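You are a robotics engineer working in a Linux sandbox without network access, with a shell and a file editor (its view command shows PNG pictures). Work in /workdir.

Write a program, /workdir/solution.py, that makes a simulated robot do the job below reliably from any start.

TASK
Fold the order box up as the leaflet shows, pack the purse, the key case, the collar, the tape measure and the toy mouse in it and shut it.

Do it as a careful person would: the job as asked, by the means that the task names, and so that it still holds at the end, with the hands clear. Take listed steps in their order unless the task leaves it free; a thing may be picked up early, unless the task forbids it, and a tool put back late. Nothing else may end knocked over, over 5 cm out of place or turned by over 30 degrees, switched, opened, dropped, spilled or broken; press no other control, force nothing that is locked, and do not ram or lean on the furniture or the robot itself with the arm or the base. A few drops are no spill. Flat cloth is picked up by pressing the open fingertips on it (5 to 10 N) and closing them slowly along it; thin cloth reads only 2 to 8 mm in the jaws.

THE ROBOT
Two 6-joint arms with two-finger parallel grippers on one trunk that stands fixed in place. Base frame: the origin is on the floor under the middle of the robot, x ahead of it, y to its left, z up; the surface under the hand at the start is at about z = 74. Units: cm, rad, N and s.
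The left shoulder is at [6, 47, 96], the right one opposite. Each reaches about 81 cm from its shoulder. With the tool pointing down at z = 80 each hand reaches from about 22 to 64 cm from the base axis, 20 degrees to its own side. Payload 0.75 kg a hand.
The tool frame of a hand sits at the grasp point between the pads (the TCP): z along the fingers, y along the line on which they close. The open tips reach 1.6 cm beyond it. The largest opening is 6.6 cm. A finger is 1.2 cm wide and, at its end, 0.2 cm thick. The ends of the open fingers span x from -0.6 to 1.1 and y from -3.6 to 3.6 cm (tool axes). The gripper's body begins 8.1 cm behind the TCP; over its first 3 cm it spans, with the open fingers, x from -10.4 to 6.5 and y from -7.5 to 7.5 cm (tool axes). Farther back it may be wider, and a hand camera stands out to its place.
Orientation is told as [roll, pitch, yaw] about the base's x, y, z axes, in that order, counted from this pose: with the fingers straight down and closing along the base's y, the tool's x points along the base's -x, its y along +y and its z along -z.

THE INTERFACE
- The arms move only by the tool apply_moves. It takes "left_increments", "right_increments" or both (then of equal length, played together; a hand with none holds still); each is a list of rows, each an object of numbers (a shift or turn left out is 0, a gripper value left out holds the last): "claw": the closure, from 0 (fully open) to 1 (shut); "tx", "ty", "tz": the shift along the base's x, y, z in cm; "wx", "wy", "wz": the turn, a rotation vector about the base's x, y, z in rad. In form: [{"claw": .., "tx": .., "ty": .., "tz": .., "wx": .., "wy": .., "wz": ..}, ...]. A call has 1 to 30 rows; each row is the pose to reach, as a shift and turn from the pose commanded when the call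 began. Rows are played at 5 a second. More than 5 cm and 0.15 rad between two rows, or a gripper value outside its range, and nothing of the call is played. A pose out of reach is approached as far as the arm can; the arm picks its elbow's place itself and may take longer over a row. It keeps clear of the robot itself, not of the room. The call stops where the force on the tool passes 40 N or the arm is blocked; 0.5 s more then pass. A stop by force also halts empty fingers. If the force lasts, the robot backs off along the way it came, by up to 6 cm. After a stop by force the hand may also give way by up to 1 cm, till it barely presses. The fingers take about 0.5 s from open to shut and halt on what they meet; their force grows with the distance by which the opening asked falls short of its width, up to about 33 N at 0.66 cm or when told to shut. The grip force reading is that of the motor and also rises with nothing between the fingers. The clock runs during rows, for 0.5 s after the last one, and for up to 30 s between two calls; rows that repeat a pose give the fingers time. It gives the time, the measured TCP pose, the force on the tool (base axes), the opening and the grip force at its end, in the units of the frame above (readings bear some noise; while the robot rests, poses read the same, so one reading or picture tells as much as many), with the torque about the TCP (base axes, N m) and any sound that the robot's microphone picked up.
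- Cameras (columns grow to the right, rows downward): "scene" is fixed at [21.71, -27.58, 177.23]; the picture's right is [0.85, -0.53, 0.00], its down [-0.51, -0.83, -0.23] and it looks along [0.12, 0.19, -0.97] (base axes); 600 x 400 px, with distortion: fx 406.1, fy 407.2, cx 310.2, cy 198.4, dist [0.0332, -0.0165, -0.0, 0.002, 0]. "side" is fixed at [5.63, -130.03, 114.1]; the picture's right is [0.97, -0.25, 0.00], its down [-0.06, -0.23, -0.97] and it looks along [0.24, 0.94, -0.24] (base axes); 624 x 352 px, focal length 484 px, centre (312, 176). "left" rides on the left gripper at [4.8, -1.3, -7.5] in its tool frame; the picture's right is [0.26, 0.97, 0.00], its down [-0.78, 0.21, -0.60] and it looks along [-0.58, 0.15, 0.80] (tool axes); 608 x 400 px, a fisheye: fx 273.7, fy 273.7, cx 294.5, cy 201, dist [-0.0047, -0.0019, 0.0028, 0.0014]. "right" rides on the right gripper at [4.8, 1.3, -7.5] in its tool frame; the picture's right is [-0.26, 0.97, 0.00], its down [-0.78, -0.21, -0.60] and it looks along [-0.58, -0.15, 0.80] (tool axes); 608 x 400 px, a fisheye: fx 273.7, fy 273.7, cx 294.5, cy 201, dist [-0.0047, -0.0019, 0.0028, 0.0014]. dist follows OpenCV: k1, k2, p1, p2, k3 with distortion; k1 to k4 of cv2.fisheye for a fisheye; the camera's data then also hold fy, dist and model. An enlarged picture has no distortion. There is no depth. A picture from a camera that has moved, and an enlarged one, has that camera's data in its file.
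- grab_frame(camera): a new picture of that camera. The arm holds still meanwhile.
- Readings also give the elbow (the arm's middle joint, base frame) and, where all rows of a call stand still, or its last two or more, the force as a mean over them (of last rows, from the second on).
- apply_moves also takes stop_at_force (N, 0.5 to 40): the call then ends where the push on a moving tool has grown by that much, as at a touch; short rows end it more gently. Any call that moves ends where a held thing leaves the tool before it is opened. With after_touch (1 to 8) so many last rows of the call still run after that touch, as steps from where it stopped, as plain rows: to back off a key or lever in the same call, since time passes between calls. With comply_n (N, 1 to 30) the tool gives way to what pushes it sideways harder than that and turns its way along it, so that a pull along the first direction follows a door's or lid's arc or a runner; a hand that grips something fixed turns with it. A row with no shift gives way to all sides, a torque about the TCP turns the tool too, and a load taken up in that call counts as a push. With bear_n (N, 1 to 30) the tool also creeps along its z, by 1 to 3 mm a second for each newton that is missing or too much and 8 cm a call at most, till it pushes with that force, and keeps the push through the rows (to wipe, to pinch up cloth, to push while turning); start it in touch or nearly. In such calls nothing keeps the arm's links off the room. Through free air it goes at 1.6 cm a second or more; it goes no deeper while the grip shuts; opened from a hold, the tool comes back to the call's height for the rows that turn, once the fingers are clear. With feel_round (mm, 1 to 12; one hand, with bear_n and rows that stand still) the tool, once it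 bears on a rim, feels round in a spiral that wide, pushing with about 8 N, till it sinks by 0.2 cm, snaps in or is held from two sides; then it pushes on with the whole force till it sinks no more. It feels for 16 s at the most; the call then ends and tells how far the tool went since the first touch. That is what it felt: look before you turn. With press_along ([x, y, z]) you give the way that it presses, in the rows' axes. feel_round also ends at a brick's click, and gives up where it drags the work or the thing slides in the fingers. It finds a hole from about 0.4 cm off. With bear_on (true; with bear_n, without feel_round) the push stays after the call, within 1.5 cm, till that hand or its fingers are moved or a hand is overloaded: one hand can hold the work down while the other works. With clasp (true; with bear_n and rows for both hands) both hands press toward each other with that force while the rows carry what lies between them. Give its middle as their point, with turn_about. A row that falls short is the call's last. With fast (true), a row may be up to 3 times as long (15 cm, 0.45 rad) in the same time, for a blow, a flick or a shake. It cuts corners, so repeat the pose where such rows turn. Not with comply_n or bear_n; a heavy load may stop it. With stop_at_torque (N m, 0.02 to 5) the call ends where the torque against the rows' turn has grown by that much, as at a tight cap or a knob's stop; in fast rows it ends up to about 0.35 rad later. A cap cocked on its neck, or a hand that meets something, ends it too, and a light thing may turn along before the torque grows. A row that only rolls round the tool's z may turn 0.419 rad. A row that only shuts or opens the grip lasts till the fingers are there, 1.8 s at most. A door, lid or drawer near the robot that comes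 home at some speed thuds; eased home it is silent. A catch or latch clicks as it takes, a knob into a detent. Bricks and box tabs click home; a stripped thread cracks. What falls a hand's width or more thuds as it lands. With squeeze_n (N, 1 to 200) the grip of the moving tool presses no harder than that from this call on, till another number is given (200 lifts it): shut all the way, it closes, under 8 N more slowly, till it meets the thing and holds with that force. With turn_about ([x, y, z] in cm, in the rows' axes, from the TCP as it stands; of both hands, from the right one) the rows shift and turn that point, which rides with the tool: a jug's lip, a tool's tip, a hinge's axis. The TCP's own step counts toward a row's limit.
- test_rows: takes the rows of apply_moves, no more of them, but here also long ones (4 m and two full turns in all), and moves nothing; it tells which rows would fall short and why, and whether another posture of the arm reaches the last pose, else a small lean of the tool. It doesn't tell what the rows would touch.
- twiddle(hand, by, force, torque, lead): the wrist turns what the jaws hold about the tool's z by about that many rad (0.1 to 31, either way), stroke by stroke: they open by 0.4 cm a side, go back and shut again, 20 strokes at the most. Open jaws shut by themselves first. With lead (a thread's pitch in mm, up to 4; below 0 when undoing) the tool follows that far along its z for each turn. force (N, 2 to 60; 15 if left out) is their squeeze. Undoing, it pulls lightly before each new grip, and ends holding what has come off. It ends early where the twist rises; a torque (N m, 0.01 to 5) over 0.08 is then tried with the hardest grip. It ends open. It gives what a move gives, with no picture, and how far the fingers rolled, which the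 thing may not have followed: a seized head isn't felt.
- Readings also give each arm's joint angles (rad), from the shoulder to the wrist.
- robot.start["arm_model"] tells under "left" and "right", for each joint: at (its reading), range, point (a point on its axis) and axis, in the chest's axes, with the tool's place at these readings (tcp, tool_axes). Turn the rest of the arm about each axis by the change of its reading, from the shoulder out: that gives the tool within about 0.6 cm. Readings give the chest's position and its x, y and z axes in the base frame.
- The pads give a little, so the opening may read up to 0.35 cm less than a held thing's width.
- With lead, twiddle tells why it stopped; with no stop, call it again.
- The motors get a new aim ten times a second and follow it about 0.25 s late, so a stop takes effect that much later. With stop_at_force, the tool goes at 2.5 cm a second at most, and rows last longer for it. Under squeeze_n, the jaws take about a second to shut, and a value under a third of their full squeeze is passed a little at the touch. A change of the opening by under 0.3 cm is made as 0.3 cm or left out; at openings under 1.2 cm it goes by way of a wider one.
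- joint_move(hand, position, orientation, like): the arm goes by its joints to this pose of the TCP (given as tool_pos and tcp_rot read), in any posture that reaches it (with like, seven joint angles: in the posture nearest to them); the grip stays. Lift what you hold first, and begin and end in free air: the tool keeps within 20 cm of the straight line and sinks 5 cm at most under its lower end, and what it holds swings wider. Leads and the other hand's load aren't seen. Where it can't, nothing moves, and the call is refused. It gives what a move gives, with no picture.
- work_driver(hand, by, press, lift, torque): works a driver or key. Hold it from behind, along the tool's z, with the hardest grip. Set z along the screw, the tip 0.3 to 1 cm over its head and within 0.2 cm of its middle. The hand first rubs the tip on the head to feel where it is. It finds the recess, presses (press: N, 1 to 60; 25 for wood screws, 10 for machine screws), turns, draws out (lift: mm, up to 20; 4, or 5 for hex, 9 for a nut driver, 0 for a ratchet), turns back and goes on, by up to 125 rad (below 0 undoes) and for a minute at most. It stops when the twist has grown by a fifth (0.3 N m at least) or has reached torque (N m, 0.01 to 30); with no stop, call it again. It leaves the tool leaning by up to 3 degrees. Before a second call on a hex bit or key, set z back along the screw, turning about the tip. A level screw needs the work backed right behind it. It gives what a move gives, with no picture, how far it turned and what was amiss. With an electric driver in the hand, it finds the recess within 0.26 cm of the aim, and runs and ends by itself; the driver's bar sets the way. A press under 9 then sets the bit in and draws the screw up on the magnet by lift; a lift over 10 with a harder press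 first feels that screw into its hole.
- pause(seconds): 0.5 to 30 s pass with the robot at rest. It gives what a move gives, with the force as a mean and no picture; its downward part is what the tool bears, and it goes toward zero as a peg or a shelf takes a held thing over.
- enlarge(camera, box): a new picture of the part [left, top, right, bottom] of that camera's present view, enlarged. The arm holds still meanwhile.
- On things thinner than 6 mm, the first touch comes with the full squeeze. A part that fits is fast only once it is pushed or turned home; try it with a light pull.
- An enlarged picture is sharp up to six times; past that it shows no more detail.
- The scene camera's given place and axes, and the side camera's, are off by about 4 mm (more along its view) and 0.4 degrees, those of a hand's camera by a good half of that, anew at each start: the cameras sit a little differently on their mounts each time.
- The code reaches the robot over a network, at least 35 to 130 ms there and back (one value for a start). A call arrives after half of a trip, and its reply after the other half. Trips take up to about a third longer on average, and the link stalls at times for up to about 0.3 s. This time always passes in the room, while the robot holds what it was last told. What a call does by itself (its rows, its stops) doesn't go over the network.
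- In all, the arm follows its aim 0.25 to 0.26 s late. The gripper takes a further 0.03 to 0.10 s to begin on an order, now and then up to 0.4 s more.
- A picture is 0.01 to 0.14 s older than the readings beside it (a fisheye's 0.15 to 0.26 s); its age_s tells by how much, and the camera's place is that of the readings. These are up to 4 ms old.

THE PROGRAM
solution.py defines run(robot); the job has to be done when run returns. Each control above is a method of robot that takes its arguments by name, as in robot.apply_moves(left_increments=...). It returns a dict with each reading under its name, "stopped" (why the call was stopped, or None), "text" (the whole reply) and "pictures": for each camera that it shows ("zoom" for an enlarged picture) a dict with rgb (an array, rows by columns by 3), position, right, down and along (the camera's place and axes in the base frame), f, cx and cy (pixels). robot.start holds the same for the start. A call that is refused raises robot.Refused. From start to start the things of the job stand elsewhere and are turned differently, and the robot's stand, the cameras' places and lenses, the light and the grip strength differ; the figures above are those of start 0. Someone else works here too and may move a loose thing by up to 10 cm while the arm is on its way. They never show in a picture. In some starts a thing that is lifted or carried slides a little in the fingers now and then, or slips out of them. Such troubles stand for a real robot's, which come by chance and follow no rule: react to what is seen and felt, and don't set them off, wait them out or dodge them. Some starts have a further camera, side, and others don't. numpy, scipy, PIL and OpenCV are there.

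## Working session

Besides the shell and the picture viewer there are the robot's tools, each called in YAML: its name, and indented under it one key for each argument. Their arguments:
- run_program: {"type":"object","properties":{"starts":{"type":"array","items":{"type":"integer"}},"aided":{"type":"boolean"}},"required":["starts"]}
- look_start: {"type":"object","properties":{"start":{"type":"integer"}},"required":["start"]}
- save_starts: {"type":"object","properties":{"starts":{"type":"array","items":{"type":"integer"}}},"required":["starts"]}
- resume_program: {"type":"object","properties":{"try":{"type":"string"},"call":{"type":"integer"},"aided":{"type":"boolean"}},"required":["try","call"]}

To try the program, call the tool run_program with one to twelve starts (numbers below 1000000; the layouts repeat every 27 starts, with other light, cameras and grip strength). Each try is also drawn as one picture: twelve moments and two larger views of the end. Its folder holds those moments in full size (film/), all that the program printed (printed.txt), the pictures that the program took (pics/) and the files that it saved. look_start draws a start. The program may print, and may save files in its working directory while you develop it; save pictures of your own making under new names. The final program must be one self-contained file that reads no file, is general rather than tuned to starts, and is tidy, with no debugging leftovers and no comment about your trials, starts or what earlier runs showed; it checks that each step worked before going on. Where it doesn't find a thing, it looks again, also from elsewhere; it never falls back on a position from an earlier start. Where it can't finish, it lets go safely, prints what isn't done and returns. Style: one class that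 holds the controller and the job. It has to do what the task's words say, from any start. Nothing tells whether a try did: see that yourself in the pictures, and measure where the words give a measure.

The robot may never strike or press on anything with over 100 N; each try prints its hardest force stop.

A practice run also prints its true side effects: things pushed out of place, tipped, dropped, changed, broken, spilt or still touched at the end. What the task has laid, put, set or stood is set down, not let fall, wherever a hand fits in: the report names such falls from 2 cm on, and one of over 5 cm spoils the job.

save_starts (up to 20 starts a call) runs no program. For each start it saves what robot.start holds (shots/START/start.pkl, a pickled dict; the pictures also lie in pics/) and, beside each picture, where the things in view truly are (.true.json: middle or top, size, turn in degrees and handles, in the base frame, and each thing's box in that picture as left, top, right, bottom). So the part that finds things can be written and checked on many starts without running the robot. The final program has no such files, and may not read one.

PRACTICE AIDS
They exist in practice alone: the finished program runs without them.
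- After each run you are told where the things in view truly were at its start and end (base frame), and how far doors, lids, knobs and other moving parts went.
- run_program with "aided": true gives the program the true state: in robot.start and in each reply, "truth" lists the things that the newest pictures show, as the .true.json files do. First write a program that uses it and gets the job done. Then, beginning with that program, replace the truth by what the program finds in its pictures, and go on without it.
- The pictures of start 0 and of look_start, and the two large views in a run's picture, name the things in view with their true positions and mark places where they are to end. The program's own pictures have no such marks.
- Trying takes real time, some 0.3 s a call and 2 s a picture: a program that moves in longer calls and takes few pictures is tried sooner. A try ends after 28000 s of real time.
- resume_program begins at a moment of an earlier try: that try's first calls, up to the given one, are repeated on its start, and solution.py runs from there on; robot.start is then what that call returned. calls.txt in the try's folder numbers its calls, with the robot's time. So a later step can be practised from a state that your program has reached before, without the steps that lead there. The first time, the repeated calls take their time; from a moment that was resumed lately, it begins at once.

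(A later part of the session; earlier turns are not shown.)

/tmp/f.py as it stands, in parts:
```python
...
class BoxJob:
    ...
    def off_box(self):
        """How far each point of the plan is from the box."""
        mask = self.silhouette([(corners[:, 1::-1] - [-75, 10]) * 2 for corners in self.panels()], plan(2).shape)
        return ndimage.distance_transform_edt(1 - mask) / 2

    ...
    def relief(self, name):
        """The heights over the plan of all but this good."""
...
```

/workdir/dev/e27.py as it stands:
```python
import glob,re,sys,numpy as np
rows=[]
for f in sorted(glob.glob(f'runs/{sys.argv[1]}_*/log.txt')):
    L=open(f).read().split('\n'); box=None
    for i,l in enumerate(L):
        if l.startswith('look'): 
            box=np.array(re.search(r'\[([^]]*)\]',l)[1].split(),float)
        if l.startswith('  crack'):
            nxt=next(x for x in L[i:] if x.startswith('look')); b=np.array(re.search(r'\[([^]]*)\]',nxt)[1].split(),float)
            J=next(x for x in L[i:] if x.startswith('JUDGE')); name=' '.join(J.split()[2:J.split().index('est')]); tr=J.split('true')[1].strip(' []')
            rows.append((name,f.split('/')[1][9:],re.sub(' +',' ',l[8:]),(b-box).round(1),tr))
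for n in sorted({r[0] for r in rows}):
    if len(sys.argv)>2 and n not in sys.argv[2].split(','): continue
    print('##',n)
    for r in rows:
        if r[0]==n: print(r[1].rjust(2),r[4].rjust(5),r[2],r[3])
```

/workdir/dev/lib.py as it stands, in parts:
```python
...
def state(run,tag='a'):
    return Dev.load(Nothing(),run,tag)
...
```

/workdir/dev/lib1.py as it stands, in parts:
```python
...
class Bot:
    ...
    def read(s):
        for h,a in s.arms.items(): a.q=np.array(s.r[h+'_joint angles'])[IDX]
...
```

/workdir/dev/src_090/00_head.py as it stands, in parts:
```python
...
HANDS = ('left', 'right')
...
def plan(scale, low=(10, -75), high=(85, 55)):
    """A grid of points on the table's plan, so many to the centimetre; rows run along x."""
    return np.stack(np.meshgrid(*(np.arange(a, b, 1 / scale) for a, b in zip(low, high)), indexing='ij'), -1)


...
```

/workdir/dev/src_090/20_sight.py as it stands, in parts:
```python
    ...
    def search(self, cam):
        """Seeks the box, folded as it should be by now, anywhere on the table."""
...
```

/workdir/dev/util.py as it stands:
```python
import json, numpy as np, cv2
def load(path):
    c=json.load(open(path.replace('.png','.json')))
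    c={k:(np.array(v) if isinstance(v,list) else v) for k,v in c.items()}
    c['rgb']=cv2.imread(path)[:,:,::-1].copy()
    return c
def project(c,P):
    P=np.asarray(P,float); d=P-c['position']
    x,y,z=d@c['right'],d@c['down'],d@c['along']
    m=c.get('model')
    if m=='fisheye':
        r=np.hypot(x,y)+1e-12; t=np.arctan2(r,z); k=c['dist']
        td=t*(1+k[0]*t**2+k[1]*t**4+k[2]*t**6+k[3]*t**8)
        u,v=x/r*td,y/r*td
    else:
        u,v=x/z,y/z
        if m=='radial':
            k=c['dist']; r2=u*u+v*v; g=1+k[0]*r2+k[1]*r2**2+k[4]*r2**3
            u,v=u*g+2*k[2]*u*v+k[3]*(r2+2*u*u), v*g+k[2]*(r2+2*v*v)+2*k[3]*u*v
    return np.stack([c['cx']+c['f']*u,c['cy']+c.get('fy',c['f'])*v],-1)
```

```bash
cd /workdir; d=$(ls -d runs/090*9 | head -3); echo $d; for x in $d; do echo == $x; head -60 $x/log.txt | cut -c1-200; done
```

```text
runs/090_start9
== runs/090_start9
== prepare
look 5 t6 [ 33.8  -18.02 -19.93] err [0. 0.] 0.1 q151/195
  calibrated 74.13 [] [-0.1   0.32  0.03] [-0. -0. -0.]
look 21 t37 [ 32.71 -17.17 -19.92] err [-1.08  0.85] 0.1 q253/253
  calibrated 74.1 [] [-0.1   0.31  0.01] [-0.12  0.01  0.19]
  touch left [43.89 -3.45] 0.04
  touch left [32.61  0.66] 0.05
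  touch right [ 43.7  -21.48] -0.1
  touch right [43.89 -3.45] -0.1
  touch right [32.61  0.66] -0.06
  calibrated 74.1 [ 0.01  0.01 -0.04 -0.01  0.03] [-0.1   0.31 -0.01] [-0.12  0.02  0.2 ]
look 60 t119 [ 31.91 -17.57 -19.54] err [-1.48  0.65] -0.5 q245/245
SAVED prepare call 63 t 119.2
== clear_room
  see collar [-0.12  0.  ] 0.92
  see key case [-0.12  0.  ] 0.85
  see tape measure [0.12 0.12] 0.96
  see purse [-0.12  0.12] 0.92
  pick purse left lean 0 w 4.2 clash 0.0 shift [ 0.25 -0.12] 0 score 0.91 steep
  width 4.13
  put purse [51.  20.5] lean 0 clash 0.0 lift 3.0
  see purse [-0.25  0.5 ] 0.91
  see toy mouse [0. 0.] 0.87
  pick toy mouse right lean -34 w 2.6 clash 0.0 shift [-0.12  0.  ] -3 score 0.83 
  width 2.57
  put toy mouse [ 64. -24.] lean -34 clash 0.0 lift 3.0
  see toy mouse [0.   0.12] 0.85
look 95 t179 [ 31.93 -17.58 -19.55] err [-1.47  0.64] -0.5 q243/244
SAVED clear_room call 95 t 179.3
== start_creases
look 104 t200 [ 29.21 -15.79 -12.86] err [-1.38  0.63] 0.1 q222/222
look 113 t219 [ 31.75 -15.63  -5.28] err [-1.35  0.59] -0.3 q261/261
look 120 t238 [ 34.08 -15.51  -1.12] err [-1.42  0.61] -0.1 q348/348
look 127 t255 [ 34.9  -15.68   3.31] err [-1.39  0.55] 0.3 q348/348
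look 134 t271 [ 35.83 -15.41   5.08] err [-1.37  0.61] 0.1 q347/347
Trying again, as the box does not slide to its place.
look 136 t271 [ 35.83 -15.39   5.09] err [-1.37  0.63] 0.1 q345/347 IW0?/10
JUDGE 1 inner wall est [2] true [None]
SAVED j1 call 136 t 271.1
look 143 t289 [ 36.73 -15.5    6.11] err [-1.37  0.62] 0.1 q347/347
  crack 10 [-0.04  0.9  22.    6.2   6.2   6.55  6.55  6.2   6.16  5.38  5.3 ] g 5.4 F 13.0 [ 0.1  0.1  0.1  0.   0.  -0.6]
look 167 t335 [ 36.77 -16.95   6.64] err [-1.43  0.58] -0.4 q344/344 IW12?/13
JUDGE 2 inner wall est [16] true [11.7]
SAVED j2 call 167 t 334.7
look 174 t354 [ 45.31 -13.58  -0.06] err [-1.39  0.54] -0.1 q347/347
  crack 10 [-0.1   1.5  24.02  6.28  5.58  6.12  6.08  5.5   5.5   5.46  5.38] g 5.5 F 30.0 [ 0.5  0.5  0.5 -0.1]
look 196 t393 [ 45.51 -13.59  -0.22] err [-1.39  0.53] -0.2 q349/349 NW14?/14
JUDGE 3 near wall est [15] true [14.2]
SAVED j3 call 196 t 392.6
  crack 10 [-0.15  1.8  23.48  5.54  5.11  5.54  5.5   4.8   4.76  4.72  4.64] g 5.3 F 31.0 [ 0.4  0.4 -0.7]
look 217 t435 [ 46.09 -13.56  -0.24] err [-1.41  0.56] -0.2 q346/346 NWg14/13
JUDGE 4 near wing est [16] true [13.7]
SAVED j4 call 217 t 435.4
look 224 t453 [ 40.82 -13.09   1.09] err [-1.38  0.53] 0.1 q346/346
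  crack 10 [-0.1   0.9  23.16  6.28  6.16  6.55  6.55  6.08  6.04  5.54  5.42] g 4.9 F 16.0 [ 0.   0.1  0.1  0.1  0.  -0.7]
look 248 t499 [ 39.18 -13.3    0.61] err [-1.42  0.62] -0.4 q347/347 FW13?/13
JUDGE 5 far wall est [13] true [12.8]
SAVED j5 call 248 t 498.8
  crack 10 [-0.04  1.2  27.44  5.93  5.89  6.36  6.36  5.81  5.77  5.69  4.33] g 0.0 F 7.0 [ 0.2  0.1  0.1  0.1 -0.5]
look 271 t544 [ 38.25 -13.3   -1.42] err [-1.45  0.62] -0.4 q348/348 FWg9?/11
```

```bash
cd /workdir; grep -n -A60 "== pack" runs/090_start9/log.txt | cut -c1-170; grep -h "pick .* right\|put .*" runs/090*/log.txt | grep -A1 right; ls runs/090_start9/pics | head -8
```

```text
124:== pack
125-look 450 t1052 [38.68  4.96  1.2 ] err [-1.51  0.99] 0.2 q276/307
126-  see toy mouse [0. 0.] 0.85
127-  pick toy mouse right lean -16 w 2.6 clash 0.0 shift [-0.12 -0.12] 0 score 0.89 
128-  width 2.57
129-  put toy mouse [ 64. -24.] lean -16 clash 0.0 lift 7.5
130-look 464 t1082 [38.46  4.88 -3.96] err [-1.44  1.  ] 0.0 q282/308 BW35?/35 L3?/0
131-  see toy mouse [-0.25  0.  ] 0.85
132-  pick toy mouse right lean -8 w 2.6 clash 0.0 shift [-0.12 -0.25] 0 score 0.88 steep
133-  width 2.61
134-  put toy mouse [ 64. -24.] lean -16 clash 0.0 lift 3.3
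135-look 478 t1111 [38.25  4.97 -7.2 ] err [-1.45  0.99] -0.2 q274/312
136-  see toy mouse [-0.38  0.12] 0.86
137-  pick toy mouse right lean -8 w 2.6 clash 0.0 shift [-0.12 -0.25] 0 score 0.88 steep
138-  width 2.57
139-  put toy mouse [ 64. -24.] lean -16 clash 0.0 lift 3.3
140-look 492 t1140 [38.25  5.   -7.27] err [-1.45  0.92] -0.3 q279/309
141-  see toy mouse [-0.25 -0.12] 0.86
142-  pick toy mouse right lean -8 w 2.6 clash 0.0 shift [-0.12 -0.25] 0 score 0.88 steep
143-  width 2.61
144-  put toy mouse [ 64. -24.] lean -16 clash 0.0 lift 3.3
145-look 506 t1169 [38.26  5.01 -7.31] err [-1.44  0.93] -0.3 q283/317
146-  see toy mouse [-0.25  0.12] 0.86
147-  pick toy mouse right lean -16 w 2.6 clash 0.0 shift [-0.12 -0.25] -3 score 0.88 
148-  width 2.61
149-  put toy mouse [ 64. -24.] lean -16 clash 0.0 lift 3.0
150-look 520 t1198 [38.24  4.96 -7.94] err [-1.46  0.98] 0.1 q280/316
151-  see toy mouse [-0.5  -0.12] 0.86
152-  pick toy mouse right lean -8 w 2.6 clash 0.0 shift [ 0.   -0.12] 0 score 0.88 steep
153-  width 2.61
154-  put toy mouse [ 64. -24.] lean -16 clash 0.0 lift 3.3
155-look 534 t1226 [38.23  4.96 -7.95] err [-1.47  0.98] 0.1 q280/314
156-  see toy mouse [-0.38  0.  ] 0.86
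157-  pick toy mouse right lean -8 w 2.6 clash 0.0 shift [-0.12 -0.12] 0 score 0.87 steep
158-  width 2.61
159-  put toy mouse [ 64. -24.] lean -16 clash 0.0 lift 3.3
160-look 548 t1255 [38.24  4.99 -7.92] err [-1.46  1.01] 0.1 q284/322
161-  see toy mouse [-0.38  0.12] 0.86
162-  pick toy mouse right lean -8 w 2.6 clash 0.0 shift [-0.12 -0.25] 6 score 0.87 steep
163-  width 2.61
164-  put toy mouse [ 64. -24.] lean -16 clash 0.0 lift 3.3
165-look 562 t1284 [38.24  4.97 -7.93] err [-1.46  0.99] 0.1 q277/310
166-  see toy mouse [-0.25  0.12] 0.86
167-  pick toy mouse right lean -16 w 2.6 clash 0.0 shift [-0.12 -0.12] 3 score 0.88 
168-  width 2.61
169-  put toy mouse [ 64. -24.] lean -16 clash 0.0 lift 3.0
170-look 576 t1313 [38.23  4.96 -7.94] err [-1.46  0.98] 0.1 q280/319
171-  see toy mouse [-0.38  0.  ] 0.85
172-  pick toy mouse right lean -8 w 2.6 clash 0.0 shift [-0.12 -0.25] 0 score 0.88 steep
173-  width 2.61
174-  put toy mouse [ 64. -24.] lean -16 clash 0.0 lift 3.3
175-FAILED pack the toy mouse is not in the box
  pick toy mouse right lean -34 w 2.6 clash 0.0 shift [-0.12  0.  ] -3 score 0.83 
  put toy mouse [ 64. -24.] lean -34 clash 0.0 lift 3.0
  pick toy mouse right lean -16 w 2.6 clash 0.0 shift [-0.12 -0.12] 0 score 0.89 
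  put toy mouse [ 64. -24.] lean -16 clash 0.0 lift 7.5
  pick toy mouse right lean -8 w 2.6 clash 0.0 shift [-0.12 -0.25] 0 score 0.88 steep
  put toy mouse [ 64. -24.] lean -16 clash 0.0 lift 3.3
  pick toy mouse right lean -8 w 2.6 clash 0.0 shift [-0.12 -0.25] 0 score 0.88 steep
  put toy mouse [ 64. -24.] lean -16 clash 0.0 lift 3.3
  pick toy mouse right lean -8 w 2.6 clash 0.0 shift [-0.12 -0.25] 0 score 0.88 steep
  put toy mouse [ 64. -24.] lean -16 clash 0.0 lift 3.3
  pick toy mouse right lean -16 w 2.6 clash 0.0 shift [-0.12 -0.25] -3 score 0.88 
  put toy mouse [ 64. -24.] lean -16 clash 0.0 lift 3.0
  pick toy mouse right lean -8 w 2.6 clash 0.0 shift [ 0.   -0.12] 0 score 0.88 steep
  put toy mouse [ 64. -24.] lean -16 clash 0.0 lift 3.3
  pick toy mouse right lean -8 w 2.6 clash 0.0 shift [-0.12 -0.12] 0 score 0.87 steep
  put toy mouse [ 64. -24.] lean -16 clash 0.0 lift 3.3
  pick toy mouse right lean -8 w 2.6 clash 0.0 shift [-0.12 -0.25] 6 score 0.87 steep
  put toy mouse [ 64. -24.] lean -16 clash 0.0 lift 3.3
  pick toy mouse right lean -16 w 2.6 clash 0.0 shift [-0.12 -0.12] 3 score 0.88 
  put toy mouse [ 64. -24.] lean -16 clash 0.0 lift 3.0
  pick toy mouse right lean -8 w 2.6 clash 0.0 shift [-0.12 -0.25] 0 score 0.88 steep
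  put toy mouse [ 64. -24.] lean -16 clash 0.0 lift 3.3
000_left.json
000_left.png
000_right.json
000_right.png
000_scene.json
000_scene.png
000_side.json
000_side.png
```

```bash
cd /workdir; cat dev/lib.py; cat dev/dry3.py | head -80; ls shots | head -40
```

```text
import json,glob,numpy as np,cv2,sys,pickle,os
sys.dont_write_bytecode=True
exec(''.join(open(f).read() for f in sorted(glob.glob('/workdir/src/[0-8]*.py')))+open('/workdir/dev/devbase.py').read())
class Nothing:
    start={}; Refused=RuntimeError
def state(run,tag='a'):
    return Dev.load(Nothing(),run,tag)
def data(run):
    D=pickle.load(open(f'/workdir/runs/{run}/data.pkl','rb'))
    for k,c in D.items():
        if hasattr(c,'image'): c.image=c.image.astype(np.float32)
    return D
NAMES=('purse','key case','collar','tape measure','toy mouse')
def zoomcam(j,f):
    m=json.load(open(f[:-4]+'.json')); m['rgb']=cv2.imread(f)[...,::-1]
    c=j.camera(m); c.hand=None; c.given=(c.position,c.axes); return nudged(c,j.scene_error)
def zoom_after(run,j,cam):
    fs=sorted(glob.glob(f'/workdir/runs/{run}/pics/*.png'),key=lambda f:int(os.path.basename(f).split('_')[0]))
    for i,f in enumerate(fs):
        if f.endswith(cam.hand+'.png'):
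            im=cv2.GaussianBlur(cv2.imread(f)[...,::-1].astype(np.float32),(0,0),.6)
            if np.abs(im-cam.image).mean()<.6: break
    k=i+1
    while k+1<len(fs) and not fs[k+1].endswith(('left.png','right.png')) and not fs[k].endswith('zoom.png'): k+=1
    return fs[k]
def overlay(j,cam,scale=2):
    im=cv2.resize(cam.image[...,::-1].astype(np.uint8),None,fx=scale,fy=scale,interpolation=cv2.INTER_CUBIC)
    for p in project(cam,j.rim(j.panels())[0]): cv2.circle(im,tuple(int(x) for x in ((p+.5)*scale-.5).round()),1,(255,100,0),-1)
    found,px,out=j.edges(cam,j.panels(),4)
    for p in px: cv2.circle(im,tuple(int(x) for x in ((p+.5)*scale-.5).round()),1,(0,0,255),-1)
    return im
import sys
src=open('/workdir/dev/dry.py').read().replace("r=Dry(); G['run'](r); print('dry end t=',r.t)","")
exec(src)
Dev.snap=lambda s,h:None
r=Dry(); j=Dev.load(r,'090_start17','turn_ears'); print(j.arms['left'].limits.T)
am=r.apply_moves
def a(**k):
    o=am(**k); print(j.robot.n+1,[h[0] for h in k],r.q['left'].round(2),j.arms['left'].opening); return o
r.apply_moves=a
j.hold('right', -3.6, 35, 0, 18); j.raise_front(); j.roll_front(); j.seat_front()
0
1
10
11
12
13
14
15
16
17
18
19
2
20
21
22
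23
24
25
26
3
4
5
6
7
8
9
```

```bash
cd /workdir; cat > dev/e30.py <<'E'
exec(open('/workdir/dev/lib.py').read())
import sys
run,tag=sys.argv[1:3]
j=state(run,tag)
print({k:np.round(v,1) for k,v in j.goods.items()}, j.box)
h=j.relief('toy mouse'); im=np.clip(h*40,0,255).astype(np.uint8); im=cv2.cvtColor(im,cv2.COLOR_GRAY2BGR)
im[j.off_box()<.1,2]=160
grid=plan(2)
for hand,c in (('left',(0,255,0)),('right',(255,128,0))):
    far=np.linalg.norm(grid-j.arms[hand].point[1,:2],axis=-1)
    for d in (58,64,70): im[np.abs(far-d)<.2]=c
im=cv2.resize(im[::-1,::-1],None,fx=4,fy=4,interpolation=cv2.INTER_NEAREST)
p=cv2.imread(sorted(glob.glob(f'/workdir/runs/{run}/pics/000_scene.png'))[0]); p=cv2.resize(p,(1040,693))
cv2.imwrite('/workdir/dev/v.png',np.vstack([im,p]))
for hand in HANDS: print(hand,j.arms[hand].point[1])
E
python3 dev/e30.py 090_start9 prepare; cat dev/lay.py | head -30
```

```text
{'key case': array([43.2, 18. ,  0.1]), 'purse': array([41.8,  8.2,  0. ]), 'tape measure': array([56.5, 13. ,  0. ]), 'collar': array([25., 20.,  0.]), 'toy mouse': array([56.5,  0.5,  0.6])} [ 31.91 -17.57  -0.34]
left [ 6.   46.99 96.  ]
right [  6.   -47.01  96.  ]
import json,glob,numpy as np,cv2,sys
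sys.path.insert(0,'dev')
from util import *
tiles=[]
for s in range(27):
    T={}
    for f in glob.glob(f'shots/{s}/pics/*.true.json'):
        j=json.load(open(f))
        for t in (j if isinstance(j,list) else j.get('things',[])): T[t['name']]=t
    c=load(f'shots/{s}/pics/000_scene.png')
    k=2.6; ys=np.arange(55,-70,-1/k); xs=np.arange(85,10,-1/k)
    P=np.stack(np.broadcast_arrays(xs[:,None],ys[None,:],74.),-1); uv=project(c,P).astype('f4')
    im=cv2.remap(c['rgb'][:,:,::-1],uv[...,0],uv[...,1],cv2.INTER_LINEAR)
    px=lambda p:(int((55-p[1])*k),int((85-p[0])*k))
    for n,col in (('purse',(255,0,0)),('key case',(0,255,0)),('collar',(0,0,255)),('tape measure',(0,255,255)),('toy mouse',(255,0,255))):
        if n in T: cv2.circle(im,px(T[n]['centre']),8,col,1)
    cv2.drawMarker(im,px((38,0)),(0,0,255),cv2.MARKER_CROSS,10)
    cv2.putText(im,str(s),(3,14),0,0.5,(0,0,255),2); tiles.append(im)
tiles+= [tiles[0]*0]*3
cv2.imwrite('dev/v.png',np.vstack([np.hstack(tiles[i:i+5]) for i in range(0,30,5)]))
```

View /workdir/dev/v.png

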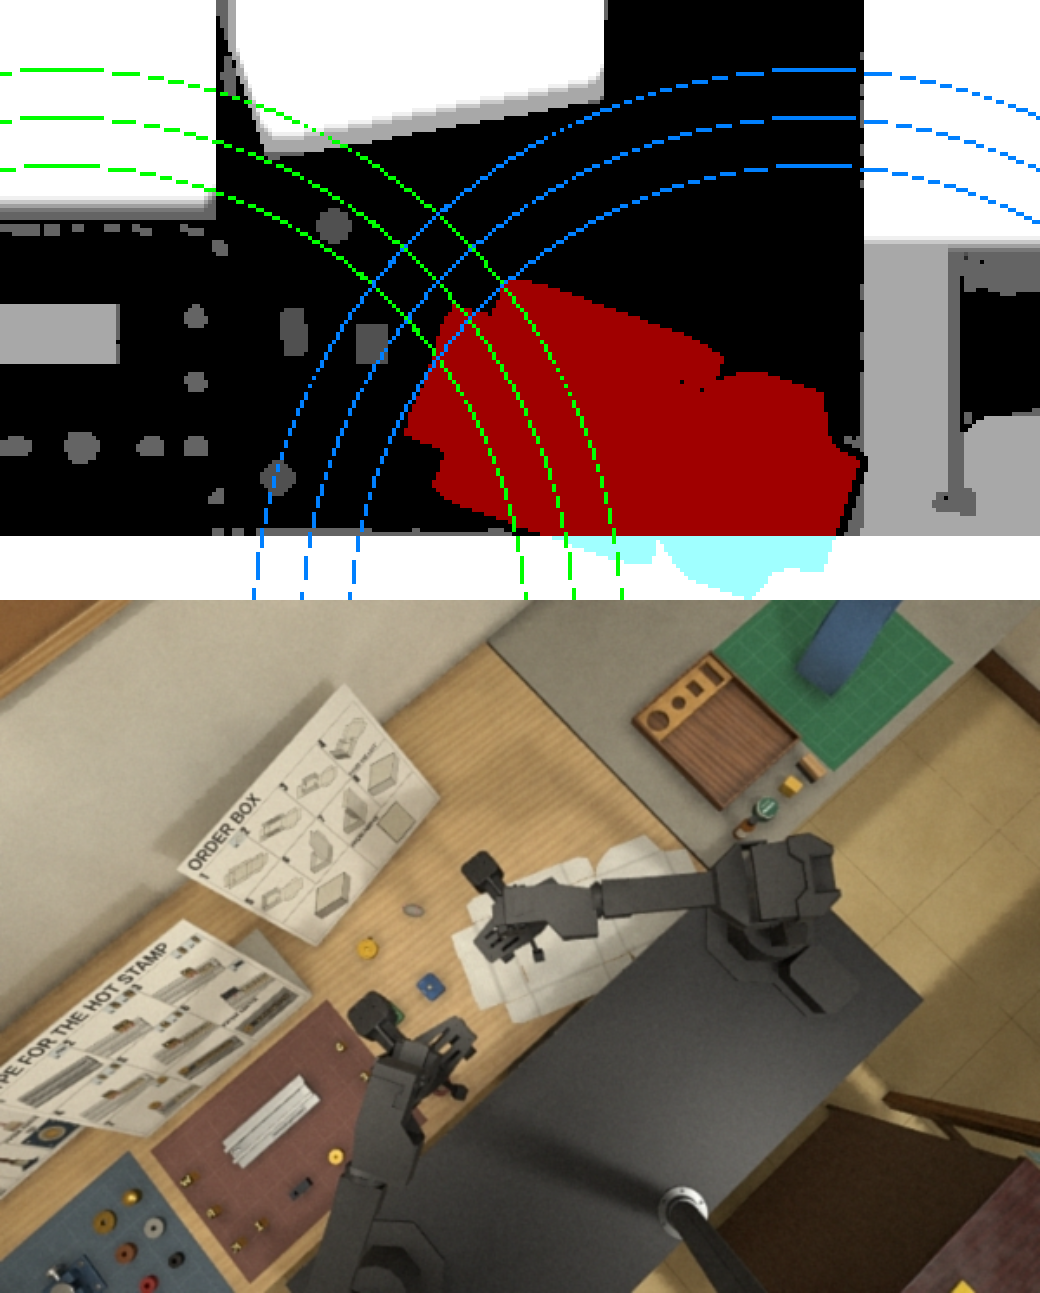

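```bash
cd /workdir; grep -h "out of reach" runs/*/log.txt runs/*/printed.txt 2>/dev/null | cut -c1-400 | sort | uniq | head -20; echo; grep -n -A22 "== pack" runs/090_start7/log.txt | cut -c1-330; tail -3 runs/090_start7/log.txt; python3 dev/e27.py 090 | head -90
```

```text
    raise Trouble(f'a move was stopped: {self.reply["stopped"] or "out of reach"}')
  TROUBLE a move was stopped: out of reach
<run_path>.Trouble: a move was stopped: out of reach
NOTE 194 ["right hand out of reach, approached as far as the arm can: row 15 (row 15: the arm can't take that pose from this posture; short by 0.4 cm and 0.052 rad)"]
NOTE 201 ["right hand out of reach, approached as far as the arm can: row 1 (row 1: the arm would meet the robot's body; short by 0.5 cm and 0.0 rad)"]
NOTE 217 ["right hand out of reach, approached as far as the arm can: row 15 (row 15: the arm can't take that pose from this posture; short by 0.3 cm and 0.07 rad)"]
NOTE 338 ["left hand out of reach, approached as far as the arm can: row 1 (row 1: the arm can't take that pose from this posture; short by 0.0 cm and 0.052 rad)"]
NOTE 344 ["left hand out of reach, approached as far as the arm can: row 1 (row 1: the arm can't take that pose from this posture; short by 0.0 cm and 0.052 rad)"]
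NOTE 66 ["left hand out of reach, approached as far as the arm can: row 4 (row 4: the arm would meet the robot's body; short by 0.4 cm and 0.0 rad)"]
NOTE 72 ["left hand out of reach, approached as far as the arm can: row 2 (row 2: the arm can't take that pose from this posture; short by 0.7 cm and 0.017 rad)"]

137:== pack
138-look 521 t1194 [38.87  4.44  0.1 ] err [0.13 0.18] 1.1 q184/196
139-  see toy mouse [0. 0.] 0.84
140-  pick toy mouse left lean 0 w 2.6 clash 2.3 shift [0.   0.12] 3 score 0.82 steep
141-  width 2.59
142-  put toy mouse [38.9  4.4] lean 0 clash 0.0 lift 6.6
143-look 535 t1222 [38.87  4.49  0.13] err [0.13 0.23] 1.1 q176/190
144-  see toy mouse [0.12 0.12] 0.77
145-look 537 t1222 [38.87  4.47  0.13] err [0.12 0.21] 1.1 q182/200
146-  see key case [0. 0.] 0.8
147-  pick key case left lean -23 w 5.6 clash 0.0 shift [ 0.25 -0.38] 3 score 0.84 
148-  width 5.52
149-  put key case [34.5 31.5] lean -23 clash 0.0 lift 6.6
150-NOTE 544 ['stopped in row 7 (left hand): the held thing left the tool; the commanded pose is now the measured one']
151-Trying again, as a move was stopped: stopped in row 7 (left hand): the held thing left the tool; the commanded pose is now the measured one.
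152-FAILED pack a move was stopped: row 1 steps farther than a row can; nothing moved
NOTE 544 ['stopped in row 7 (left hand): the held thing left the tool; the commanded pose is now the measured one']
Trying again, as a move was stopped: stopped in row 7 (left hand): the held thing left the tool; the commanded pose is now the measured one.
FAILED pack a move was stopped: row 1 steps farther than a row can; nothing moved
## far wall
 1   7.6 10 [ 0.01 0.6 22. 6.24 6.2 6.55 6.55 6.2 6.16 6.04 4.99] g 0.1 F 13.0 [ 0.1 0.1 0.1 0.1 -0. -0.2 -0.6] [-2.1 -0.1 -1.1]
 1  15.6 8 [ 0.05 0.9 22.26 6.36 6.32 6.59 6.51 6.4 6.36 5.62 5.26] g 3.3 F 15.0 [ 0.1 0.1 0.1 0.1 0. -0.4] [-2.3 -0.1 -0.8]
10   0.1 10 [-0.04 0.6 22. 6.26 6.23 6.56 6.54 6.23 6.22 5.06 4.94] g 0.1 F 14.0 [ 0.3 0.2 0.1 0.1 -0.1 -0.1 -0.5] [-1.9 -0.2 -0.3]
10  12.5 8 [-0.12 1.2 24.82 6.29 6.26 6.54 6.58 6.25 6.23 6.16 4.98] g 0.1 F 11.0 [ 0.2 0.2 0.2 0.3 -0.4] [-2.  -0.2 -0.5]
12  11.8 10 [-0.15 0.9 27.18 6.2 6.16 6.55 6.51 6.16 6.12 6.08 5.26] g 3.5 F 15.0 [ 0.4 0.2 0.2 0.2 0.2 -0. ] [-2.5 -0.4 -0.5]
14   1.9 10 [-0.04 0.9 22. 6.24 6.24 6.6 6.57 6.21 6.21 5.16 5.07] g 0.1 F 11.0 [ 0.1 0.1 0.1 0. -0.1 -0.6] [-2.1 -0.1 -0.6]
14  15.0 8 [-0.11 1.2 22. 6.36 6.33 6.57 6.54 6.3 6.27 6.21 4.95] g 0.1 F 5.0 [ 0.1 0.1 0.4 0.3 -0.6] [-2.4 -0.3 -0.2]
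17  10.7 10 [ 0.1 0.9 24.69 6.26 6.22 6.58 6.58 6.16 6.14 6.08 5.11] g 0.1 F 13.0 [ 0.3 0.2 0.2 0.1 0.1 -0.6] [-2.5 -0.2 -0.6]
18  12.6 10 [-0.15 1.2 24.96 6.3 6.26 6.58 6.58 6.26 6.25 6.18 5.18] g 2.4 F 12.0 [ 0.1 0.2 0.1 0.1 -0.7] [-1.6 -0.1 -1. ]
22  11.9 10 [-0.04 0.9 26.1 6.19 6.16 6.53 6.53 6.16 6.14 6.07 5.29] g 2.9 F 17.0 [ 0.4 0.2 0.2 0.2 0.1 -0.7] [-1.8 -0.2 -0.6]
23  12.4 10 [-0.2 0.9 24.29 6.23 6.18 6.6 6.58 6.18 6.16 6.09 5.17] g 3.6 F 14.0 [ 0.2 0.2 0.2 0.2 0.2 -0.6] [-1.8 -0.1 -0.5]
 5  11.8 10 [-0.06 0.9 22. 6.23 6.21 6.58 6.55 6.21 6.18 6.12 4.96] g 0.0 F 11.0 [ 0.1 0.1 0.2 0.1 0.2 -0.5] [-1.8 -0.1 -0.3]
 6  13.4 10 [ 0.1 1.2 30. 6.32 6.26 6.54 6.54 6.26 6.26 6.17 4.96] g 0.0 F 11.0 [ 0.3 0.2 0.2 0.1 -0.8] [-2.3 -0.4 -0.8]
 7   4.2 10 [-0.18 0.9 22.38 6.29 6.24 6.6 6.58 6.12 6.1 6.05 5.04] g 0.0 F 13.0 [ 0.3 0.2 0.2 0.2 -0.1 -0.5] [-2.1 -0.3 -0.6]
 7  15.3 8 [-0.1 0.6 22. 6.29 6.24 6.5 6.48 6.24 6.22 6.14 5.23] g 2.1 F 11.0 [ 0.1 0.2 0.2 0.1 -0.2 -0.2 -0.5] [-2.4 -0.5 -0.7]
 9  12.8 10 [-0.1 0.9 23.16 6.28 6.16 6.55 6.55 6.08 6.04 5.54 5.42] g 4.9 F 16.0 [ 0. 0.1 0.1 0.1 0. -0.7] [-1.6 -0.2 -0.5]
## far wing
 1  13.1 10 [ 0.05 1.2 27.91 5.77 5.73 6.16 6.16 5.69 5.69 5.62 4.41] g 0.1 F 7.0 [ 0.2 0.2 0.2 0.2 -0.2] [-1.4  0.2 -3. ]
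10   4.2 10 [-0.05 0.9 27.9 5.81 5.78 6.19 6.13 5.8 5.78 5.71 4.25] g 0.0 F 9.0 [ 0.5 0.2 0.2 0.2 0.2 -0.6] [-1.4  0.1 -2.1]
10  10.8 8 [-0.1 1.2 26.16 5.78 5.75 6.16 6.1 5.76 5.72 5.64 4.15] g 0.0 F 9.0 [ 0.4 0.2 0.1 0.2 -0.4] [-2.3  0.2 -2. ]
12  11.3 10 [-0.15 0.9 30. 5.73 5.69 6.08 6.04 5.69 5.69 5.62 4.21] g 0.0 F 10.0 [ 0.2 0.2 0.2 0.4 0. -0.4] [-1.4  0.  -3.9]
14   6.7 10 [-0.06 1.2 24.34 5.79 5.76 6.21 6.15 5.76 5.73 5.67 4.26] g 0.0 F 10.0 [ 0. 0.1 0.3 -0. -0.5] [-1.1  0.1 -2.1]
14  18.5 8 [-0.12 1.5 25.26 5.7 5.67 6.09 6.06 5.67 5.61 5.52 4.35] g 1.3 F 6.0 [ 0.1 0.1 0.1 -0.6] [-1.3  0.3 -2.5]
17  10.6 10 [ 0.17 1.2 27.31 5.81 5.68 6.18 6.16 5.6 5.57 5.51 4.16] g 0.0 F 7.0 [ 0.2 0.1 0.1 0.2 -0.2] [-1.2  0.1 -2.4]
18  12.2 10 [-0.16 1.2 29.47 5.7 5.66 6.08 6.08 5.68 5.64 5.57 4.15] g 0.1 F 7.0 [ 0.1 0.1 0.2 0.1 -0.3] [-1.6  0.2 -2.4]
22  10.0 10 [ 0.01 1.2 27.85 5.69 5.65 6.07 6.05 5.65 5.63 5.56 4.36] g 0.0 F 10.0 [ 0.1 0.2 -0. 0.4 -0.5] [-0.9  0.2 -2.2]
23  12.8 10 [-0.13 0.6 27.3 5.74 5.72 6.18 6.2 5.72 5.72 5.63 4.49] g 0.1 F 7.0 [ 0.1 0.2 0.2 0.1 -0.3 -0.2 -0.6] [-1.1  0.  -2.3]
 5  11.3 10 [ 0.01 1.2 26.48 5.74 5.65 6.06 6.03 5.65 5.63 5.54 4.32] g 0.1 F 8.0 [ 0.1 0.1 0.1 0.1 -0.3] [-1.   0.2 -2.3]
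 6   9.5 10 [ 0.18 0.9 26.84 5.83 5.8 6.26 6.26 5.8 5.77 5.7 4.46] g 0.0 F 8.0 [ 0.1 0.1 0.1 0.4 -0.2 -0.7] [-1.5 -0.  -2.6]
 7   8.0 10 [-0.12 0.9 29. 5.86 5.83 6.29 6.31 5.83 5.78 5.71 4.2 ] g 0.1 F 10.0 [ 0.3 0.3 0.3 0.2 0.1 -0.5] [-1.1  0.1 -3. ]
 9   8.7 10 [-0.04 1.2 27.44 5.93 5.89 6.36 6.36 5.81 5.77 5.69 4.33] g 0.0 F 7.0 [ 0.2 0.1 0.1 0.1 -0.5] [-0.9  0.  -2. ]
## flap
 1  15.7 10 [-0.07 1.5 30. 5.66 5.46 5.85 5.85 5.46 5.46 5.38 5.23] g 8.3 F 30.0 [ 0.6 0.5 0.2 -0.6] [0.1 0.1 0.2]
10   0.3 10 [-0.04 1.8 30. 5.76 5.62 6.1 6.08 5.62 4.44 4.21 4. ] g 0.1 F 29.0 [0.6 0.6 0. ] [ 0.   1.  -0.2]
10  14.7 8 [-0.03 1.8 30. 5.75 5.56 6.02 6. 5.6 5.27 5.17 5.03] g 6.6 F 29.0 [0.6 0.6 0.2] [ 0.   0.2 -0.2]
12   0.3 10 [-0.15 1.8 30. 5.66 5.26 5.69 5.66 5.26 4.6 4.17 4.06] g 0.1 F 28.0 [ 0.6 0.5 -0. ] [-0.2  0.4  0.1]
12  14.0 8 [-0.12 1.5 29.87 5.58 5.3 5.77 5.77 5.66 5.3 5.23 4.99] g 6.3 F 28.0 [ 0.4 0.5 0.4 -0.1] [0.  0.2 0. ]
14  12.1 10 [-0.06 1.8 22. 5.79 5.37 5.88 5.88 4.74 4.5 4.47 4.44] g 4.8 F 28.0 [ 0.5 0.5 -0.3] [ 0.1  0.4 -0.2]
17  13.9 10 [-0.04 1.8 22.07 5.72 5.15 5.54 5.52 5.15 5.12 5.08 4.75] g 7.3 F 27.0 [ 0.4 0.5 -0.3] [ 0.1 -0.1  0.1]
18  14.4 10 [-0.1 1.5 26.32 5.62 5.15 5.62 5.62 5.14 5.12 5.08 4.94] g 8.6 F 30.0 [ 0.5 0.6 0.2 -0.5] [0.1 0.2 0.5]
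22  14.0 10 [-0.07 1.8 22.93 5.74 5.22 5.62 5.6 5.2 5.18 5.11 4.72] g 8.4 F 26.0 [ 0.6 0.6 -0.1] [0.2 0.1 0.3]
23   0.3 10 [-0.13 1.5 24.39 5.72 5.21 5.61 5.61 4.97 4.36 4.27 4.18] g 0.0 F 26.0 [ 0.5 0.5 0.4 -0.4] [-0.1  0.9  0. ]
23  15.4 8 [-0.1 1.2 30. 5.68 5.39 5.79 5.76 5.39 5.39 5.32 5.17] g 8.2 F 29.0 [ 0.5 0.5 0.3 0.3 -0.6] [0.  0.2 0.1]
 5  15.7 10 [-0.05 1.5 23.86 5.63 5.42 5.89 5.89 5.42 5.39 5.31 5.16] g 8.1 F 27.0 [ 0.6 0.6 0.3 -0.5] [0.1 0.4 0.3]
 6  15.1 10 [ 0.01 1.5 30. 5.67 5.58 6.01 5.98 5.52 5.39 5.24 5.05] g 8.5 F 30.0 [ 0.5 0.6 0.6 -0.4] [0.1 0.2 0.1]
 7  12.1 10 [-0.09 1.5 30. 5.71 5.45 5.95 5.95 5.02 4.58 4.56 4.51] g 4.5 F 30.0 [ 0.6 0.5 0.4 -0.3] [ 0.1  0.2 -0.2]
 9  13.9 10 [-0.1 1.8 23.38 5.73 5.34 5.85 5.81 5.3 5.3 5.23 4.8 ] g 7.4 F 28.0 [ 0.5 0.4 -0.4] [ 0.1 -0.3  0.2]
## inner wall
 1  11.8 10 [-0.25 1.5 23.38 6.12 6.08 6.47 6.47 6.08 6.04 6.01 5.23] g 4.5 F 14.0 [ 0.1 0.1 0.1 -0.6] [ 0.1 -0.9  1.2]
10  11.0 10 [-0.08 1.2 22. 6.12 6.1 6.54 6.56 6.08 6.06 5.5 5.3 ] g 4.0 F 12.0 [ 0.2 0.1 0.2 0.2 -0.2] [ 0.1 -1.4  0.5]
12   1.3 10 [-0.01 2.1 28.11 6.16 5.34 5.77 5.73 5.3 5.15 4.99 4.95] g 0.1 F 15.0 [0.7 0.2] [ 0.1 -2.1  1. ]
12  -0.2 8 [-0.05 0.9 23.63 6.16 6.12 6.47 6.47 6.12 6.12 5.97 4.91] g 0.0 F 12.0 [ 0.2 0.2 0.1 0.1 0.1 -0.6] [ 0.1 -2.1  1.4]
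12  11.4 13 [-0.04 0.9 25.58 6.24 6.2 6.59 6.55 6.16 6.16 5.3 5.23] g 2.0 F 14.0 [ 0.2 0.2 0.1 0.1 0.2 -0.4] [ 0.1 -2.6  1.6]
14  12.5 10 [-0.2 1.2 22. 6.12 6.09 6.51 6.48 6.09 6.06 5.34 5.22] g 4.2 F 12.0 [ 0.1 0.1 -0.1 -0.2 -0.6] [ 0.1 -1.2  1. ]
17  12.4 10 [-0.12 1.2 22. 6.22 6.19 6.58 6.56 6.18 6.16 5.71 5.27] g 5.8 F 11.0 [ 0.1 0.2 0.1 0.2 -0.5] [ 0.2 -1.6  1.3]
18  11.4 10 [ 0.06 1.8 27.45 6.17 5.41 5.83 5.76 5.33 5.29 5.27 5.21] g 3.2 F 16.0 [0.5 0.2 0.1] [ 0.1 -1.1  0.8]
22  11.6 10 [ 0.03 1.2 29. 6.16 6.07 6.53 6.53 6.07 6.05 5.99 5.27] g 5.9 F 16.0 [ 0.3 0.2 0.3 0.3 -0.2] [ 0.2 -1.6  0.9]
23  12.5 10 [-0.13 1.2 22. 6.14 6.09 6.49 6.47 6.09 6.07 5.63 5.28] g 5.8 F 12.0 [ 0.1 0.4 0.1 0.1 -0.5] [ 0.1 -1.5  1. ]
 5  10.6 10 [-0.02 0.9 24.53 6.12 6.09 6.47 6.47 6.03 6.03 5.94 5.28] g 6.8 F 12.0 [ 0.1 0.1 0.1 0.1 0.1 -0.6] [ 0.1 -1.2  0.8]
 6  11.5 10 [-0. 0.9 28.52 6.11 6.08 6.48 6.45 6.08 6.08 6.01 5.27] g 5.7 F 15.0 [ 0.4 0.2 0.2 0.2 0.2 -0.7] [-0.1 -1.3  1.1]
 7  12.1 10 [-0.14 1.2 22. 6.19 6.17 6.55 6.53 6.14 6.12 5.4 5.28] g 7.6 F 13.0 [ 0.2 0.2 0.2 -0. -0.5] [ 0.2 -1.3  0.8]
 9  11.7 10 [-0.04 0.9 22. 6.2 6.2 6.55 6.55 6.2 6.16 5.38 5.3 ] g 5.4 F 13.0 [ 0.1 0.1 0.1 0. 0. -0.6] [ 0.  -1.4  0.5]
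## near wall
 1   0.5 10 [-0.18 1.5 26.16 6.08 5.42 5.85 5.85 5.34 5.3 4.95 4.76] g 0.0 F 32.0 [ 0.5 0.4 0.1 -0.9] [ 0.6  0.1 -0.3]
 1   0.3 8 [-0.16 1.8 22. 6.36 5.62 6.12 6.08 5.38 5.07 5.03 4.88] g 0.2 F 28.0 [ 0.4 0.7 -0.3] [ 0.4 -0.1 -0.3]
 1  14.1 13 [-0.14 1.8 22. 6.2 5.5 6.01 5.97 5.34 5.34 5.3 5.26] g 3.5 F 30.0 [ 0.5 0.1 -0.4] [0.4 0.1 0. ]
10  13.8 10 [-0.02 1.8 22.29 6.31 5.75 6.22 6.11 5.46 5.38 5.35 5.29] g 2.8 F 28.0 [ 0.4 0.4 -0.2] [0.1 0.  0.1]
12  13.6 10 [-0.05 1.2 26.14 6.16 5.89 6.44 6.4 5.77 5.34 5.3 5.26] g 2.5 F 30.0 [ 0.4 0.4 0.3 0.3 -0.8] [0.3 0.1 0.2]
14  13.5 10 [-0.12 1.8 22. 6.27 5.58 6.12 6.12 5.4 5.25 5.22 5.19] g 3.7 F 31.0 [ 0.3 0.3 -0.5] [0.2 0.  0. ]
17  14.4 10 [-0.19 1.5 23.12 6.22 5.58 6.1 6.08 5.5 5.48 5.45 5.36] g 6.3 F 31.0 [ 0.5 0.5 0.5 -0.4] [ 0.2  0.  -0. ]
18  13.6 10 [-0.02 1.8 22. 6.3 5.88 6.41 6.37 5.7 5.29 5.27 5.22] g 1.4 F 27.0 [ 0.5 0.5 -0.3] [0.4 0.1 0.3]
22  14.2 10 [-0.05 1.5 22.94 6.14 5.69 6.07 6.07 5.56 5.54 5.51 5.42] g 7.5 F 32.0 [ 0.5 0.5 0.1 -0.5] [ 0.5  0.1 -0.2]
23  14.4 10 [-0.05 1.5 24.71 6.23 5.81 6.34 6.31 5.54 5.41 5.39 5.32] g 4.4 F 29.0 [ 0.4 0.4 0.4 -0.1] [ 0.1 -0.1  0.3]
 5  14.6 10 [-0. 1.8 24.84 6.29 5.68 6.12 6.09 5.51 5.45 5.42 5.34] g 5.8 F 30.0 [ 0.4 0.5 -0.4] [ 0.1  0.  -0.2]
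 6  13.9 10 [-0.06 1.2 25.81 6.17 5.61 6.04 6.04 5.52 5.42 5.39 5.3 ] g 5.0 F 32.0 [ 0.5 0.5 0.6 0.6 -0.7] [ 0.4  0.1 -0.2]
 7   0.2 10 [-0.09 1.8 22.94 6.14 5.62 6.1 6.1 5.45 5.14 5.02 4.8 ] g 0.0 F 29.0 [ 0.3 0.4 -0.7] [ 0.6  0.  -0.4]
 7  14.0 8 [-0.08 1.8 24.24 6.26 5.62 6.19 6.14 5.54 5.33 5.28 5.23] g 2.6 F 30.0 [ 0.4 0.4 -0.3] [ 0.3 -0.1 -0.2]
 9  14.2 10 [-0.1 1.5 24.02 6.28 5.58 6.12 6.08 5.5 5.5 5.46 5.38] g 5.5 F 30.0 [ 0.5 0.5 0.5 -0.1] [ 0.2 -0.  -0.2]
## near wing
 1  13.5 10 [-0.1 2.1 22.33 5.69 5.03 5.46 5.46 4.88 4.84 4.8 4.56] g 7.9 F 27.0 [ 0.3 -0.5] [0.3 0.1 0.2]
10  12.9 10 [-0.09 2.1 26.98 5.77 5.23 5.72 5.57 4.85 4.62 4.58 4.54] g 1.5 F 33.0 [ 0.4 -0.1] [ 0.4 -0.   0. ]
12  14.3 10 [-0.12 1.8 26.79 5.69 5.66 6.2 6.12 5.34 4.95 4.91 4.8 ] g 8.2 F 31.0 [ 0.1 0.1 -0.5] [ 0.2 -0.1  0.5]
14  12.8 10 [-0.06 1.8 26.4 5.67 5.22 5.7 5.67 4.92 4.56 4.56 4.5 ] g 3.6 F 32.0 [ 0.2 0.2 -0.6] [0.6 0.1 0.4]
17  12.9 10 [-0.11 1.8 22. 5.71 4.9 5.42 5.39 4.76 4.51 4.5 4.46] g 8.8 F 29.0 [ 0.5 0.3 -0.4] [0.5 0.1 0.4]
18   0.5 10 [-0.09 1.8 23.33 5.6 5.23 5.77 5.76 4.91 4.39 4.21 4.06] g 0.1 F 29.0 [ 0.3 0.3 -0.8] [0.5 0.1 0.7]
18  12.8 8 [-0.1 2.1 23.02 5.57 5.14 5.69 5.6 4.97 4.51 4.51 4.48] g 8.2 F 29.0 [ 0.3 -0.7] [0.3 0.1 0.6]
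22  13.0 10 [-0.06 1.8 23.02 5.71 5.17 5.65 5.67 4.75 4.39 4.37 4.37] g 1.7 F 33.0 [ 0.3 -0. -0.2] [0.3 0.2 1. ]
23  13.2 10 [-0.07 1.8 27.19 5.63 5.19 5.72 5.68 4.91 4.51 4.51 4.47] g 4.7 F 32.0 [ 0.3 0.1 -0.7] [0.3 0.1 0.2]
 5  14.8 10 [-0.03 1.8 22.02 5.6 5.25 5.77 5.74 4.96 4.93 4.9 4.78] g 9.1 F 29.0 [ 0.4 0.4 -0.6] [0.5 0.1 0.2]
```

```bash
cd /workdir; for f in runs/090_start*/log.txt; do echo "## $f"; grep -n "see \|Trying\|^== \(clear\|start_cr\|pack\|close\)" $f | python3 -c "
import sys,re
for l in sys.stdin:
    m=re.search(r'see .*\[(.*)\]',l)
    if m and max(abs(float(x)) for x in m[1].split())<1: continue
    print('  ',l.strip()[:160])
"; done
```

```text
## runs/090_start1/log.txt
   17:== clear_room
   23:Trying again, as the key case is not in the fingers.
   24:  see key case [-3.  9.] 0.84
   33:== start_creases
   135:== pack
   182:== close
## runs/090_start10/log.txt
   17:== clear_room
   39:Trying again, as a move was stopped: stopped in row 9 (left hand): the held thing left the tool; the commanded pose is now the measured one.
   40:  see key case [5.   8.38] 0.84
   47:== start_creases
   148:== pack
   195:== close
## runs/090_start12/log.txt
   17:== clear_room
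   29:== start_creases
   131:== pack
   178:== close
## runs/090_start14/log.txt
   17:== clear_room
   29:== start_creases
   125:== pack
   151:Trying again, as the tape measure is not in the fingers.
   153:  see tape measure [-6.75 -0.5 ] 0.91
   177:== close
## runs/090_start17/log.txt
   15:== clear_room
   31:== start_creases
   118:== pack
   165:== close
## runs/090_start18/log.txt
   15:== clear_room
   35:== start_creases
   125:== pack
   172:== close
## runs/090_start22/log.txt
   18:== clear_room
   38:== start_creases
   124:== pack
   171:== close
## runs/090_start23/log.txt
   16:== clear_room
   24:== start_creases
   114:== pack
   155:  see purse [-0.25 -2.12] 0.92
   161:== close
## runs/090_start5/log.txt
   17:== clear_room
   41:== start_creases
   127:== pack
   174:== close
## runs/090_start6/log.txt
   15:== clear_room
   23:== start_creases
   110:== pack
   157:== close
## runs/090_start7/log.txt
   15:== clear_room
   39:== start_creases
   137:== pack
   151:Trying again, as a move was stopped: stopped in row 7 (left hand): the held thing left the tool; the commanded pose is now the measured one.
## runs/090_start9/log.txt
   14:== clear_room
   30:== start_creases
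   36:Trying again, as the box does not slide to its place.
   124:== pack
```

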